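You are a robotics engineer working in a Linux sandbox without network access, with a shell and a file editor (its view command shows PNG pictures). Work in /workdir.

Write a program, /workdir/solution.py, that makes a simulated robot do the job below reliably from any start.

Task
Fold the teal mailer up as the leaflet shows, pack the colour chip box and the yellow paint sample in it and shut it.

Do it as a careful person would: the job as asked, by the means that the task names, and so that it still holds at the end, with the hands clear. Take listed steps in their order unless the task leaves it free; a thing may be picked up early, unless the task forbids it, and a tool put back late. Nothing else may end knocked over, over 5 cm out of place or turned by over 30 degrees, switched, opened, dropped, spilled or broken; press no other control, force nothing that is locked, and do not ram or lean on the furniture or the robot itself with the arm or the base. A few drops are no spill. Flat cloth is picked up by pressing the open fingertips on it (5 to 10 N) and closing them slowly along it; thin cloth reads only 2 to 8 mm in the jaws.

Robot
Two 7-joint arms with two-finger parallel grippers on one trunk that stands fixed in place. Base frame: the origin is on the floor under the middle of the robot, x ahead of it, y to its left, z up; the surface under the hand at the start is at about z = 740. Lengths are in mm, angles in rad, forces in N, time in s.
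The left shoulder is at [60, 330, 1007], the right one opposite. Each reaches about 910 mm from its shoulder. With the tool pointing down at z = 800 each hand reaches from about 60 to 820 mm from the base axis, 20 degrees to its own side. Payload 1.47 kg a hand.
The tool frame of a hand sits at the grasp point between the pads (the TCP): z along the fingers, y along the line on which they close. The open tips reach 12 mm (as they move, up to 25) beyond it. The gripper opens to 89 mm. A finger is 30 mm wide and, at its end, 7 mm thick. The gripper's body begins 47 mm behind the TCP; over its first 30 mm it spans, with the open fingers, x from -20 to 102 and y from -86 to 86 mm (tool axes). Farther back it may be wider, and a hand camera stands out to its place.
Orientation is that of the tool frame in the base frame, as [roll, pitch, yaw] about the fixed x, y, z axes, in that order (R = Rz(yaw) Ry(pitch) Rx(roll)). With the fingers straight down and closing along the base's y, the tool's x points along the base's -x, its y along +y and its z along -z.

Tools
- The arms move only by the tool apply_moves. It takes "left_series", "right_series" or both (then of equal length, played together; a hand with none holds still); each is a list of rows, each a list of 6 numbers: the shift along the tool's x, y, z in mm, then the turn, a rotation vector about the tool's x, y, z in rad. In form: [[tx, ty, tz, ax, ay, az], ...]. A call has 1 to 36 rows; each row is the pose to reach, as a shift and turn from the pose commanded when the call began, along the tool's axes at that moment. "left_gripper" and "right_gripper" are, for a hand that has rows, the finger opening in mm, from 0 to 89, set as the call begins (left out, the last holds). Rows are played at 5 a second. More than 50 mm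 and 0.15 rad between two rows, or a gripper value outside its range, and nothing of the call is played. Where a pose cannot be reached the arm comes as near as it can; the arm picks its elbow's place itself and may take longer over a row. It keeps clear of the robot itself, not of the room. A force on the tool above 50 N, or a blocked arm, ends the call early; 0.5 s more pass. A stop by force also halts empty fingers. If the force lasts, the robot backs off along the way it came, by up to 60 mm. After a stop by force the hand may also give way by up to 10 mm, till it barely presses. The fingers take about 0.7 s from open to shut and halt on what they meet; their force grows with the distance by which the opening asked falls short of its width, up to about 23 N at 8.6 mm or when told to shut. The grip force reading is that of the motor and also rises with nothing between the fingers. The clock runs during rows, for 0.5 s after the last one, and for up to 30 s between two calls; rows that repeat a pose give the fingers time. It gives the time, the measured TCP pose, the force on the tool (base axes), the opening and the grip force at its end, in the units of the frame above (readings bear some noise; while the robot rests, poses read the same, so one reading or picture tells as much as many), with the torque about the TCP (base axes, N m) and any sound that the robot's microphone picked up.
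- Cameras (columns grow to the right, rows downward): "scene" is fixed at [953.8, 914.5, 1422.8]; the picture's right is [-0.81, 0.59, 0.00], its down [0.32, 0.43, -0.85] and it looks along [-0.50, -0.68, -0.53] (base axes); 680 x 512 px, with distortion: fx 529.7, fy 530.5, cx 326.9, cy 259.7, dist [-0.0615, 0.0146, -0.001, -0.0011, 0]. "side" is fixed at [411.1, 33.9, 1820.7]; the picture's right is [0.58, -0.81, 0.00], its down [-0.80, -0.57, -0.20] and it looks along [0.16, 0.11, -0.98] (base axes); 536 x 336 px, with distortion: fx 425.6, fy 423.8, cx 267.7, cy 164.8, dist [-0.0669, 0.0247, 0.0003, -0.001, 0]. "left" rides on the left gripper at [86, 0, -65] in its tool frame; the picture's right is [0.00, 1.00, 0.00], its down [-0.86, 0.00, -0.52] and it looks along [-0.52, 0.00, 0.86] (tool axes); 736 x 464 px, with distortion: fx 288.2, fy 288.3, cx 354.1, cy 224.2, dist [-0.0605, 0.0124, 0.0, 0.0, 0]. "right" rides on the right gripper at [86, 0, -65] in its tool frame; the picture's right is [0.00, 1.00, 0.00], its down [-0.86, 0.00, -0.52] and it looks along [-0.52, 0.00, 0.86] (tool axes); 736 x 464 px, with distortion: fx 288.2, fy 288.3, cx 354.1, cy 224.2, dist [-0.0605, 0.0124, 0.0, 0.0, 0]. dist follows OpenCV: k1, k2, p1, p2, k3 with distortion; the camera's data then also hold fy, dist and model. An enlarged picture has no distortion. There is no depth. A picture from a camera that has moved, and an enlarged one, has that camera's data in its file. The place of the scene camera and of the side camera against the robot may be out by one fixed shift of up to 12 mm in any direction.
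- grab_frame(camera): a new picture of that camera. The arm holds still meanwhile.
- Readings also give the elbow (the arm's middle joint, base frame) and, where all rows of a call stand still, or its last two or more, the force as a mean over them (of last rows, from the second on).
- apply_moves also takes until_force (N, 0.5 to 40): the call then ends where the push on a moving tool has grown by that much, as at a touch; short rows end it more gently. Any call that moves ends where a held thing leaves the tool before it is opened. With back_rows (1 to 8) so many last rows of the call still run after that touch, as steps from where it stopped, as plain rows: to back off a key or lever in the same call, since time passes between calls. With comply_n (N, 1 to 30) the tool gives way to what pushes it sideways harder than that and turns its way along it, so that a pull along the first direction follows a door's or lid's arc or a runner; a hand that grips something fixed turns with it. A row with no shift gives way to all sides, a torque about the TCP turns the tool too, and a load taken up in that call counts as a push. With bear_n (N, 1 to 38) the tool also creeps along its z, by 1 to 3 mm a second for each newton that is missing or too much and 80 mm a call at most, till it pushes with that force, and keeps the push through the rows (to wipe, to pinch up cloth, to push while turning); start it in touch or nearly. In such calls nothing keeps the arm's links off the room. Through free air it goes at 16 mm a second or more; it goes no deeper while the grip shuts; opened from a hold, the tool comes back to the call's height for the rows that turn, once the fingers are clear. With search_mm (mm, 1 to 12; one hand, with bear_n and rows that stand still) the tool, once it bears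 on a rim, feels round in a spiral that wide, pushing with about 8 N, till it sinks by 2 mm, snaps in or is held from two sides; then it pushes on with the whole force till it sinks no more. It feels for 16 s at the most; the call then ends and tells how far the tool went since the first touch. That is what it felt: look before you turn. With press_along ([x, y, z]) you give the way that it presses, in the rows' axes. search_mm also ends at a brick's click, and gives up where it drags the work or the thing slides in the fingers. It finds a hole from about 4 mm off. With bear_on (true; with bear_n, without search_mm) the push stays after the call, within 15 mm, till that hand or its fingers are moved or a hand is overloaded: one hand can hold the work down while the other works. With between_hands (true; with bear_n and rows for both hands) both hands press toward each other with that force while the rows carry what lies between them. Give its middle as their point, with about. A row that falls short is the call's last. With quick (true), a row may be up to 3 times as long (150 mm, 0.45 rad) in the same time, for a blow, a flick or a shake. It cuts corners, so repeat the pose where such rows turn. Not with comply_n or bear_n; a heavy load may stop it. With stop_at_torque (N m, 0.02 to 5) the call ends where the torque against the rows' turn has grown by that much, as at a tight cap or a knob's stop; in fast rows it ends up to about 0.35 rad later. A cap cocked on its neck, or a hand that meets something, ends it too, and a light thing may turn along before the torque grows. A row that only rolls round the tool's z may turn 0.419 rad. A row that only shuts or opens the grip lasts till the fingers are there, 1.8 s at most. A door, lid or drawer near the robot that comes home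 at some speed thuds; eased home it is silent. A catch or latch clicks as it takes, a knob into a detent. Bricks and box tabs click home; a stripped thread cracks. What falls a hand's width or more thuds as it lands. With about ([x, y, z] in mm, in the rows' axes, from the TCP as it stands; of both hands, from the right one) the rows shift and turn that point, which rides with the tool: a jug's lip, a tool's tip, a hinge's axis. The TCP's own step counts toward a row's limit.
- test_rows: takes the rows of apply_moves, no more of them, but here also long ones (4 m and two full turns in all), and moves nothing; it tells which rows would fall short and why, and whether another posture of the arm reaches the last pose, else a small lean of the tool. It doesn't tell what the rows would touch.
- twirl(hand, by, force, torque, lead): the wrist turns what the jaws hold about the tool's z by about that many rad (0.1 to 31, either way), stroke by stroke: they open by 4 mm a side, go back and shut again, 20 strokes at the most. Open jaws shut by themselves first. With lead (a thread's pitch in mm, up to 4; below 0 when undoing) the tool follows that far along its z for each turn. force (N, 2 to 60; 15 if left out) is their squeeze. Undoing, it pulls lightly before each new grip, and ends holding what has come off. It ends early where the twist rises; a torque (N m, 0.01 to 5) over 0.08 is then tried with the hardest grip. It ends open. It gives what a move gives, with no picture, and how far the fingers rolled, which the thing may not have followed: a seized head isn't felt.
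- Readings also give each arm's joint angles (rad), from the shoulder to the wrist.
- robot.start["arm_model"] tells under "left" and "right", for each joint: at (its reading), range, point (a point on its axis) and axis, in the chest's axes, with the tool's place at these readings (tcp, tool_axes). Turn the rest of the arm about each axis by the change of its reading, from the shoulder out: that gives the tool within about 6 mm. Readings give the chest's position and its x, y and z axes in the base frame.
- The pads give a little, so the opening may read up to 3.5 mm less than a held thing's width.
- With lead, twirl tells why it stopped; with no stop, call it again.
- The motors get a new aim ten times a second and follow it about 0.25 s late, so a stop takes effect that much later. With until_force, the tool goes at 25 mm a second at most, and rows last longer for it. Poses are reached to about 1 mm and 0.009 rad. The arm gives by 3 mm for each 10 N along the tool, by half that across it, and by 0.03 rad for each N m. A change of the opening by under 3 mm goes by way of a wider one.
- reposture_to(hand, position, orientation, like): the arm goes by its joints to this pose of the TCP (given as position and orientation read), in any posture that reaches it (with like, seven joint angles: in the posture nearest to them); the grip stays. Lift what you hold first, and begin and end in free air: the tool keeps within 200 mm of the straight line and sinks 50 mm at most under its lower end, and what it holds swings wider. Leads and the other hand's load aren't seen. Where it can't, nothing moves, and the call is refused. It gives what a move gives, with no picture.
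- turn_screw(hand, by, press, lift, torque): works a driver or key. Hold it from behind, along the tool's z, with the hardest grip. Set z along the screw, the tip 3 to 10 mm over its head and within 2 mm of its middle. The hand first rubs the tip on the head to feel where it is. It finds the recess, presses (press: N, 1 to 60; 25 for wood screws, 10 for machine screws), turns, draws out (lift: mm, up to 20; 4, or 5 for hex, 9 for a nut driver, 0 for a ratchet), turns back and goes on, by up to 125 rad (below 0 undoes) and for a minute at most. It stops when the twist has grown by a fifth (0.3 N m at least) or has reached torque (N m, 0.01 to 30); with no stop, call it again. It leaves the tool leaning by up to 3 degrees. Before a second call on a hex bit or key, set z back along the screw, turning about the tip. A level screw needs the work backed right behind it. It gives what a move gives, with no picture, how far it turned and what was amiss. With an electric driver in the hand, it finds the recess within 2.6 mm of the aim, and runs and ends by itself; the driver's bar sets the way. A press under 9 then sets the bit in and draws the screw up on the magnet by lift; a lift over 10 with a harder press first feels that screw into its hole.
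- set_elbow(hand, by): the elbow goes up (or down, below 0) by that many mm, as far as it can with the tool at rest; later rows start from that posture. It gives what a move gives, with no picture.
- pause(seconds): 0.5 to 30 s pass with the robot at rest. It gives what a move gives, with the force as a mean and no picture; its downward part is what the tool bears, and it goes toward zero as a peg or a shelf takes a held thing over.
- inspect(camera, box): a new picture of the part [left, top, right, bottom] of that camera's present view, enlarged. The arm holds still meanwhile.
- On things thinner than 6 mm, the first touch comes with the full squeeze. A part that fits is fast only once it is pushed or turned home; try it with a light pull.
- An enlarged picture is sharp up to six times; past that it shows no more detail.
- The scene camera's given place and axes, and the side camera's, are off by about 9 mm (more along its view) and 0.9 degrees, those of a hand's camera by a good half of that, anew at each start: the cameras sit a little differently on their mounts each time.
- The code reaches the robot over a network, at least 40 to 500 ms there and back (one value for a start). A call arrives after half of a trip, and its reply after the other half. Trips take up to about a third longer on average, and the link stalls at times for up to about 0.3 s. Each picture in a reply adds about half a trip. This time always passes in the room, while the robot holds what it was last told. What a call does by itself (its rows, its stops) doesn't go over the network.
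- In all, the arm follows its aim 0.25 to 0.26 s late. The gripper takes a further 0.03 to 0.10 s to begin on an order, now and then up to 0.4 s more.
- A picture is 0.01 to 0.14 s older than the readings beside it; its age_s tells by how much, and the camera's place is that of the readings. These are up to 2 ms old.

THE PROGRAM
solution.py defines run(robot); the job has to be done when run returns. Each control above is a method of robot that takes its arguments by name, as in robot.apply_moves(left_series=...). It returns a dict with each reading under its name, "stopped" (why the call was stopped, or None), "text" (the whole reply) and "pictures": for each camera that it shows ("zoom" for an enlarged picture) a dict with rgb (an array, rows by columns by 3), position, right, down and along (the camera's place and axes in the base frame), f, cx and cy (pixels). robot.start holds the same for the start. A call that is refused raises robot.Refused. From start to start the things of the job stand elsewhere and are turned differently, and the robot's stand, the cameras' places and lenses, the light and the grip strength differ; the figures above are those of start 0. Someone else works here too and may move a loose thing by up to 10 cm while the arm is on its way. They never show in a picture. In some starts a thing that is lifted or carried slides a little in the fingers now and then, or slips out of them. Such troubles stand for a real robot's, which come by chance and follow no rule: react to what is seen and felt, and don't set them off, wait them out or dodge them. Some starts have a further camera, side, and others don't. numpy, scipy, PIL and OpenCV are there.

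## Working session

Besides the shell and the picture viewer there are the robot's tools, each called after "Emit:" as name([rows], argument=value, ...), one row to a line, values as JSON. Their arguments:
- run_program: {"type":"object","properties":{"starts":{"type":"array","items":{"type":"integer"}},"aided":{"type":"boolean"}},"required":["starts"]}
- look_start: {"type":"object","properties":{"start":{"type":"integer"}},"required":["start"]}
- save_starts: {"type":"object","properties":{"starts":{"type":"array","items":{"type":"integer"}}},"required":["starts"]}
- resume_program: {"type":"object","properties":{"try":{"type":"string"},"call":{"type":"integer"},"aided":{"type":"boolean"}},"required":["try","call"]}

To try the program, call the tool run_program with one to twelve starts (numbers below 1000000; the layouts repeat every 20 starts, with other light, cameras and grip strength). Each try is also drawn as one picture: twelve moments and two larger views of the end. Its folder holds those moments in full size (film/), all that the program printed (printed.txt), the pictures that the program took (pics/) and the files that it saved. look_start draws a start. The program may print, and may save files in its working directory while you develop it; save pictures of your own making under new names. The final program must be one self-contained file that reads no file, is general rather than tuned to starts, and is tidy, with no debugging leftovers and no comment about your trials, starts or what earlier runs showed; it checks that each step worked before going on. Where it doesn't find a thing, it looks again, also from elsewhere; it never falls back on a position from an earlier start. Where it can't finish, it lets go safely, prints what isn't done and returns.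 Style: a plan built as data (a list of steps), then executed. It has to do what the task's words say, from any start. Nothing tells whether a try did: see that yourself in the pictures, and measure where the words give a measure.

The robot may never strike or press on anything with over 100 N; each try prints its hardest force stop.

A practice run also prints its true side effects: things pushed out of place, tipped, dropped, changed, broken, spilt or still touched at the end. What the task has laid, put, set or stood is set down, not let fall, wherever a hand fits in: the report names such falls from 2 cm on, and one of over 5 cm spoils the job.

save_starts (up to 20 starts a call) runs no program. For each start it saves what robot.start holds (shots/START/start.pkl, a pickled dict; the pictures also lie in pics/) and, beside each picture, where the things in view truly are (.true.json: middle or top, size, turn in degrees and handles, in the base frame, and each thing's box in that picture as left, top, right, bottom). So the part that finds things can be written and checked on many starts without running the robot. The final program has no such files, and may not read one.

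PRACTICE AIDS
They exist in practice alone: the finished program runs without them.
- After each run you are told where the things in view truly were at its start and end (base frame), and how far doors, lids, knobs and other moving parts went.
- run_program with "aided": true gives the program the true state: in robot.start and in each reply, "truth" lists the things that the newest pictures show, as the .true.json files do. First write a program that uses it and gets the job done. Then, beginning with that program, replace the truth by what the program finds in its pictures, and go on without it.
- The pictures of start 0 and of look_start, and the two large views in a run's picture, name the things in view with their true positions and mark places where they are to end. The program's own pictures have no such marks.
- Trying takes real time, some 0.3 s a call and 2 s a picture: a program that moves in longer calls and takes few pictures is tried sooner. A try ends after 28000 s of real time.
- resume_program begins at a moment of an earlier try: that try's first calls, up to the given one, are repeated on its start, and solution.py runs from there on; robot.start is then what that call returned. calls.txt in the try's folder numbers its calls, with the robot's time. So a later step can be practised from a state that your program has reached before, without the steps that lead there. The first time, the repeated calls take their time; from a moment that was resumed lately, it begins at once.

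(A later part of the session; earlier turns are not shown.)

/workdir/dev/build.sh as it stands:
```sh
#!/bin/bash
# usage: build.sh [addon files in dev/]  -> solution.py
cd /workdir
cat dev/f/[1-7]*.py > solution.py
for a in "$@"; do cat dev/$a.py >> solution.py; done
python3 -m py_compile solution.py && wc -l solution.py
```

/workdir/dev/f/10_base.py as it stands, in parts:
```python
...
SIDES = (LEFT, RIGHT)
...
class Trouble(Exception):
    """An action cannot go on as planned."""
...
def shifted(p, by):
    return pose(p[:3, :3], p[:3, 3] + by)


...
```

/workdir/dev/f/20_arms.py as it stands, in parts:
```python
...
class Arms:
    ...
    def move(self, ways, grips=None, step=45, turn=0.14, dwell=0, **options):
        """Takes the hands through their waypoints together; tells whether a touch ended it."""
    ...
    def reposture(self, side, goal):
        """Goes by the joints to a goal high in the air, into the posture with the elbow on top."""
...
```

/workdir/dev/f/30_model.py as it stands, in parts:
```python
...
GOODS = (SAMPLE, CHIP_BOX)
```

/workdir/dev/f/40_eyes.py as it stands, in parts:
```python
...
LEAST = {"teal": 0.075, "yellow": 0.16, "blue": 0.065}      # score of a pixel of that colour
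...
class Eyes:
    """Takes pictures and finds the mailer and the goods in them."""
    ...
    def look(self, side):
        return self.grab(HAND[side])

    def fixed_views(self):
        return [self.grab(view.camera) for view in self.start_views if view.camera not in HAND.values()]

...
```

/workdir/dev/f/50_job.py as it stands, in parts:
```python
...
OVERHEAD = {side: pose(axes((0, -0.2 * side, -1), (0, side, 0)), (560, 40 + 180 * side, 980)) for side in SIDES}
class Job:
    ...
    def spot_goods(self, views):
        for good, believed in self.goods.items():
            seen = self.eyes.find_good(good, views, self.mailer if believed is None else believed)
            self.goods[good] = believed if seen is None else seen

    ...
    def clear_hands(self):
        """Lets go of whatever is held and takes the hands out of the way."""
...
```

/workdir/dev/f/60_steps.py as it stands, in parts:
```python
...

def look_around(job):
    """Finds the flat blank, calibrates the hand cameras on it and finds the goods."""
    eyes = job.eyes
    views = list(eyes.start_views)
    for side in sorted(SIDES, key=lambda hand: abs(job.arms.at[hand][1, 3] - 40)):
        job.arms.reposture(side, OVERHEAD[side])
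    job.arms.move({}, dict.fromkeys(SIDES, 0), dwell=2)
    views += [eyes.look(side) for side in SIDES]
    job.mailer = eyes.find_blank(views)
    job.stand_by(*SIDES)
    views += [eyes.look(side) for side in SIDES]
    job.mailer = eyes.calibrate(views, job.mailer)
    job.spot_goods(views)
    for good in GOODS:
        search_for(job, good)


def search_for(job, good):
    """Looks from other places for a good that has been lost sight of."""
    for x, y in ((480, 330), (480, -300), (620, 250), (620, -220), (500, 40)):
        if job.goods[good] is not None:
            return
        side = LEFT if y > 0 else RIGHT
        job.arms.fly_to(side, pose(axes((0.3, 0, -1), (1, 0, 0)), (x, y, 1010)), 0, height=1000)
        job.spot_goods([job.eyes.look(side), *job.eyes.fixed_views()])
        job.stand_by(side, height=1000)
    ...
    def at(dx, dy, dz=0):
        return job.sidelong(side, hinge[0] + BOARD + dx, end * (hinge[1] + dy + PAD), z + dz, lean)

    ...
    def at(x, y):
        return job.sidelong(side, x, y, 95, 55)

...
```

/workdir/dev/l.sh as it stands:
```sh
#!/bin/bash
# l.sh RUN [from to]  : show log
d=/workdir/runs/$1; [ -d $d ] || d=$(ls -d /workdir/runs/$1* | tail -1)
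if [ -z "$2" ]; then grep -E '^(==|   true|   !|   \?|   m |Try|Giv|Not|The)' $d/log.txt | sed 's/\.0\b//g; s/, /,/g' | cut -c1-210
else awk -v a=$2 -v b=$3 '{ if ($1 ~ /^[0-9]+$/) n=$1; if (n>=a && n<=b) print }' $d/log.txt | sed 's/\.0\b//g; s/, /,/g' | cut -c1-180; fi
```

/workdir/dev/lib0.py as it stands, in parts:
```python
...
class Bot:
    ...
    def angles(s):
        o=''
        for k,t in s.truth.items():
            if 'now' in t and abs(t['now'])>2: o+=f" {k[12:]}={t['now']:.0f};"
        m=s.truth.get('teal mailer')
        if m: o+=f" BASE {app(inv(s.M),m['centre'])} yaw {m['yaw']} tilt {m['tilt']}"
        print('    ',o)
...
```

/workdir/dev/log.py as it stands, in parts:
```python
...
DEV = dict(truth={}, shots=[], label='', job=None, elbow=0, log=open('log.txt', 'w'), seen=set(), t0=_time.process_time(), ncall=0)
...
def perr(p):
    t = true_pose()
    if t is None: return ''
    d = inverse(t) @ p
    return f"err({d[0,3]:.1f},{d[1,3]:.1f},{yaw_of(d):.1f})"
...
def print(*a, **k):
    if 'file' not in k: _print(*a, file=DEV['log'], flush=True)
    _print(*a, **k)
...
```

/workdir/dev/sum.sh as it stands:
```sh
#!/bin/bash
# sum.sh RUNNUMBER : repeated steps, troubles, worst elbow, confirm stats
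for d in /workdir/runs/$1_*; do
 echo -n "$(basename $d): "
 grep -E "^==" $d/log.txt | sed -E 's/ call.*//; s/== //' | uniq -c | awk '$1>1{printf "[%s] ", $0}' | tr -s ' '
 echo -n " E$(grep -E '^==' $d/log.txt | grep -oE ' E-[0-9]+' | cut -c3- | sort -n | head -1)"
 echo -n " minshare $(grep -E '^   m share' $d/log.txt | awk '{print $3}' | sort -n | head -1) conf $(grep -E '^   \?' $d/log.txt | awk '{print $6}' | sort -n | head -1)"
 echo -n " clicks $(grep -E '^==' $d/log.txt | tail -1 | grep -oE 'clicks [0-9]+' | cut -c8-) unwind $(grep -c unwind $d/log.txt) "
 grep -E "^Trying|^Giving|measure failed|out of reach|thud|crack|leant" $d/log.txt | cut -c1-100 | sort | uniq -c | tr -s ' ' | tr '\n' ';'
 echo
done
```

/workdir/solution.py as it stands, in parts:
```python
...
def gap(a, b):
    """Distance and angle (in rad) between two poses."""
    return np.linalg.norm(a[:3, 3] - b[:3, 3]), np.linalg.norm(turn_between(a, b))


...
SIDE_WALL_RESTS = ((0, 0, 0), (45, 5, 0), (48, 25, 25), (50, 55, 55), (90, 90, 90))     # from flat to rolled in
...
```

```bash
cd /workdir; dev/sum.sh 069; for d in runs/069_*; do echo -n "$(basename $d) "; dev/l.sh $(basename $d) | grep -A1 -E "^== fold the tuck" | tail -1 | sed -E 's/true (M\([^)]*\)).*\|/\1/'; done
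```

```text
069_start160: [ 2 move the goods out of the way]  E-382 minshare 0.67 conf 0.55 clicks 2 unwind 0  1 Trying to move the goods out of the way: it slipped out of the fingers.;
069_start161: [ 2 move the goods out of the way]  E-450 minshare 0.79 conf 0.57 clicks 2 unwind 0  1 Trying to move the goods out of the way: the yellow paint sample is not square between the fingers.;
069_start163: [ 2 move the goods out of the way]  E-386 minshare 0.65 conf 0.57 clicks 2 unwind 1  1 Trying to move the goods out of the way: it slipped out of the fingers.;
069_start165:  E-454 minshare 0.59 conf 0.37 clicks 2 unwind 0 
069_start167:  E-430 minshare 0.68 conf 0.52 clicks 2 unwind 0 
069_start168:  E-398 minshare 0.74 conf 0.56 clicks 2 unwind 0 
069_start169:  E-427 minshare 0.67 conf 0.54 clicks 2 unwind 0 
069_start170:  E-361 minshare 0.71 conf 0.59 clicks 2 unwind 0 
069_start171:  E-385 minshare 0.69 conf 0.52 clicks 2 unwind 0 
069_start173:  E-392 minshare 0.73 conf 0.49 clicks 2 unwind 0 
069_start178:  E-461 minshare 0.66 conf 0.55 clicks 2 unwind 0 
069_start179: [ 2 pack the yellow paint sample]  E-377 minshare 0.73 conf 0.43 clicks 2 unwind 0  1 Trying to pack the yellow paint sample: it slipped out of the fingers.;
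069_start160    M(530,37,89.5) (520,77,-176) (531,13,-1)
069_start161    M(539,39,90.5) (528,81,-178) (538,17,1)
069_start163    M(529,40,88.9) (524,79,2) (531,14,179)
069_start165    M(532,36,84.9) (528,79,178) (528,15,-6)
069_start167    M(538,42,89.3) (528,82,180) (540,19,0)
069_start168    M(535,39,89.5) (526,80,-175) (533,17,180)
069_start169    M(533,34,88.9) (523,74,-178) (536,12,179)
069_start170    M(538,44,90) (531,83,1) (536,21,-180)
069_start171    M(543,38,89.5) (533,79,-176) (539,16,179)
069_start173    M(538,37,90) (529,77,5) (538,14,180)
069_start178    M(534,40,92.2) (524,79,-173) (537,17,3)
069_start179    M(538,45,88.4) (528,86,-177) (538,21,179)
```

View /workdir/runs/069_start179/film.png

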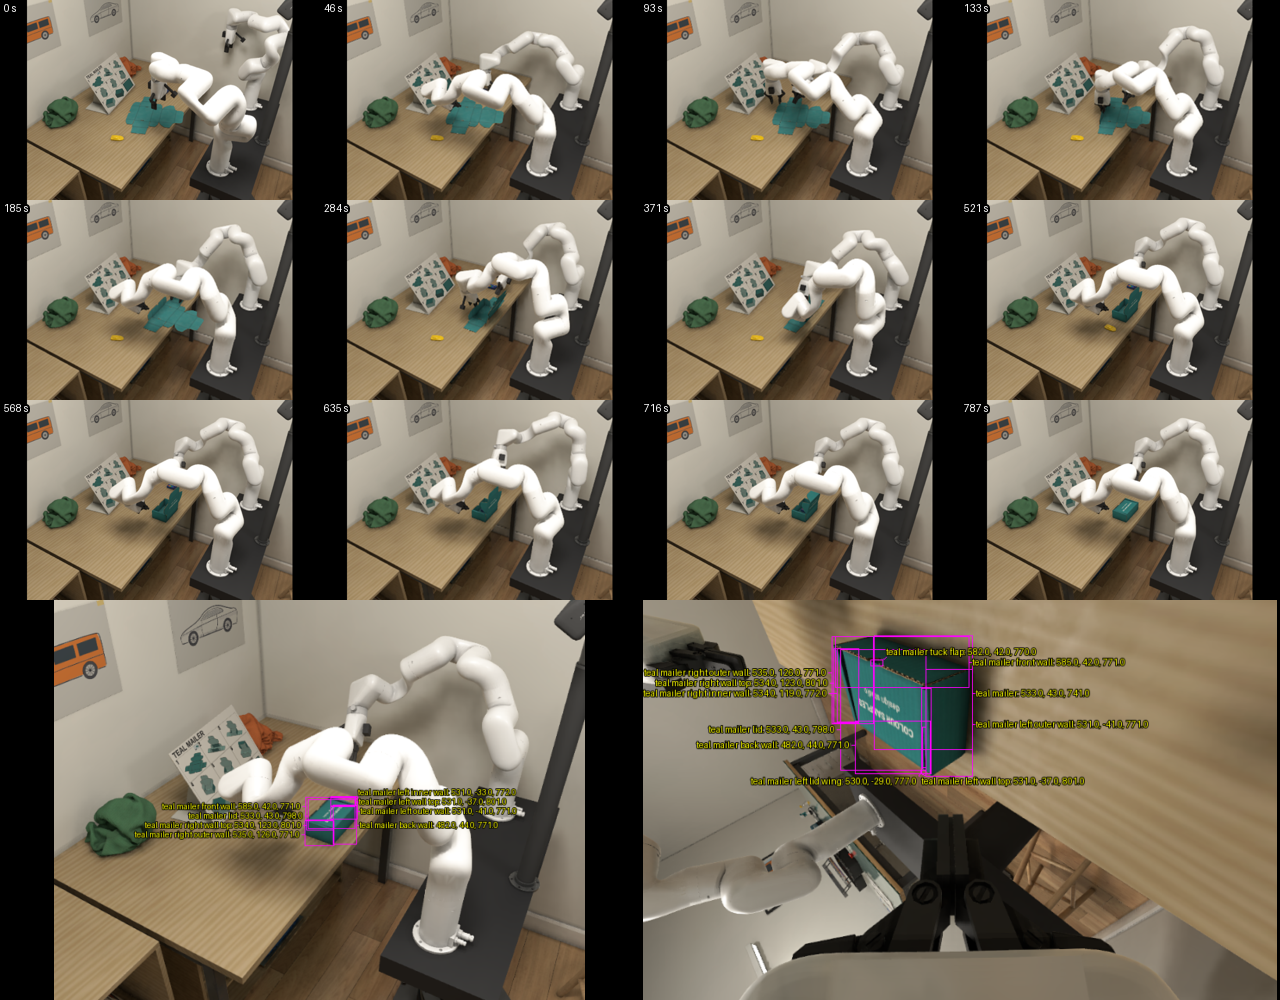

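```bash
cd /workdir; for d in runs/069_* runs/066_*; do echo -n "$(basename $d) "; python3 - $d <<'E'
import sys,re
L=open(sys.argv[1]+'/log.txt').read().split('\n'); o=[]
def P(s): return [tuple(map(float,m)) for m in re.findall(r'\((-?[\d.]+),(-?[\d.]+),(-?[\d.]+)\)',s)]
for i,l in enumerate(L):
    if l.startswith(('== pack','== make room b')):
        b,t=P(l),P(L[i+1])
        if len(b)==3 and len(t)==3:
            k=2 if 'chip' in l else 1
            o.append(f"{'chip' if k==2 else 'push' if 'room' in l else 'samp'} x={t[k][1]-t[0][1]:.0f} err({b[k][1]-b[0][1]-t[k][1]+t[0][1]:+.0f},{(b[k][2]-t[k][2]+90)%180-90:+.0f})")
print(' | '.join(o))
E
done; dev/l.sh 069_start170 | grep -E "^== (roll in the right|pack|make room b)" | cut -c1-50; dev/l.sh 069_start170 250 262 | cut -c1-130
```

```text
069_start160 samp x=18 err(+2,-1) | push x=40 err(+3,-0) | chip x=-24 err(-0,+0)
069_start161 samp x=20 err(+2,-0) | push x=43 err(+3,-1) | chip x=-22 err(-0,-1)
069_start163 samp x=18 err(+4,+0) | push x=40 err(+6,-2) | chip x=-25 err(-2,+3)
069_start165 samp x=19 err(-0,+1) | push x=41 err(+1,-0) | chip x=-23 err(+1,+2)
069_start167 samp x=19 err(+1,+2) | push x=40 err(+2,+4) | chip x=-23 err(-4,+2)
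069_start168 samp x=20 err(+1,+0) | push x=41 err(+3,+83) | chip x=-22 err(-6,-88)
069_start169 samp x=18 err(+3,+1) | push x=40 err(+4,+2) | chip x=-22 err(+3,-0)
069_start170 samp x=20 err(-0,-6) | push x=40 err(-1,-7) | chip x=-22 err(-1,-1)
069_start171 samp x=19 err(+2,-1) | push x=40 err(+4,-5) | chip x=-23 err(+1,-1)
069_start173 samp x=19 err(+2,-2) | push x=40 err(+2,-2) | chip x=-24 err(-6,-89)
069_start178 samp x=19 err(+2,+5) | push x=40 err(+5,+1) | chip x=-23 err(-2,+1)
069_start179 samp x=185 err(+1,+2) | samp x=18 err(+2,-2) | push x=41 err(+3,-0) | chip x=-25 err(-0,+2)
066_start122 samp x=18 err(+1,-2) | push x=39 err(+3,+3) | chip x=-22 err(-6,+1)
066_start142 samp x=388 err(-3,-0) | samp x=18 err(-0,-3) | push x=40 err(-2,-6) | chip x=-25 err(-7,+89)
066_start144 samp x=21 err(+0,+0) | push x=42 err(-0,-1) | chip x=-32 err(-3,-1)
066_start145 samp x=19 err(+3,-5) | push x=41 err(+4,-2) | chip x=-427 err(-2,+5) | chip x=-24 err(+3,-1)
066_start146 samp x=19 err(+0,+1) | push x=41 err(+2,+1) | chip x=-23 err(+0,-3)
066_start149 samp x=17 err(+2,-2) | push x=40 err(+1,+0) | chip x=-23 err(-3,+1)
066_start152 samp x=21 err(-3,-7) | push x=42 err(-1,-2) | chip x=-609 err(+2,-1) | chip x=-21 err(-6,+2)
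066_start154 samp x=21 err(-3,-10) | push x=44 err(+1,+0) | chip x=-22 err(-5,+1)
066_start155 samp x=19 err(+4,-0) | push x=41 err(+1,-12) | chip x=-23 err(-6,-89)
066_start156 samp x=21 err(+1,+0) | push x=40 err(+2,-0) | chip x=-23 err(+2,-1)
066_start157 samp x=20 err(-1,-0) | push x=41 err(+1,+1) | chip x=-22 err(-1,-1)
066_start158 
== roll in the right side wall call 234 t=426 cpu=
== pack the yellow paint sample call 255 t=460 cpu
== make room beside it call 264 t=475 cpu=51 E-290
== pack the colour chip box call 284 t=506 cpu=54 
  250 pack L[149.1,-13.4,130.5] F[-0.6,-0.1,0.2] w46.9 q6=1.2 E-288
  251 fly<stand_by L[188.4,-28.1,149.5] F[1,-0,0.1] w0 q6=1.5 E-288
   m share 0.85 err(-0.3,1.4,0.2) cpu 1 
== pack the yellow paint sample call 255 t=460 cpu=49 E-290 clicks 2 M(532.6,40.7,90.2) FW=90 BW=86 Lfe=90 Lbe=90 Lh1=90 Lh2=90 Lh
   true M(534,41,90) Lh3=89 Lh2=90 Rbe=89 Lh1=90 Lbe=89 Lfe=89 Rh3=89 Rh2=90 Rh1=90 FW=90 BW=85 Rfe=89 | (526,61,1) (547,-355,180)
  256 push_sample_aside L[-24,3.2,31.6] F[0.5,-0.4,0.8] w0 q6=1 E-288
  257 touch<push_sample_aside L[-25.1,3.6,9.3] F[-0.4,-0.3,0.5] w0 q6=1 E-288
  258 push_sample_aside L[11,3.9,9.2] F[0,0.2,0.5] w0 q6=1 E-288
  259 push_sample_aside L[148.9,-14.7,130.3] F[0.3,0.5,0.1] w0 q6=1.2 E-290
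  260 fly<stand_by L[190.2,-28.7,151.2] F[0.6,0.7,0.1] w0 q6=1.5 E-289
   m share 0.84 err(-0.3,1.5,0.2) cpu 1 
== make room beside it call 264 t=475 cpu=51 E-290 clicks 2 M(532.5,40.7,90.2) FW=90 BW=86 Lfe=90 Lbe=90 Lh1=90 Lh2=90 Lh3=90 Rfe=
   true M(534,41,90) Lh3=89 Lh2=90 Rbe=89 Lh1=90 Lbe=89 Lfe=89 Rh3=89 Rh2=90 Rh1=90 FW=90 BW=85 Rfe=89 | (526,81,1) (547,-355,180)
```

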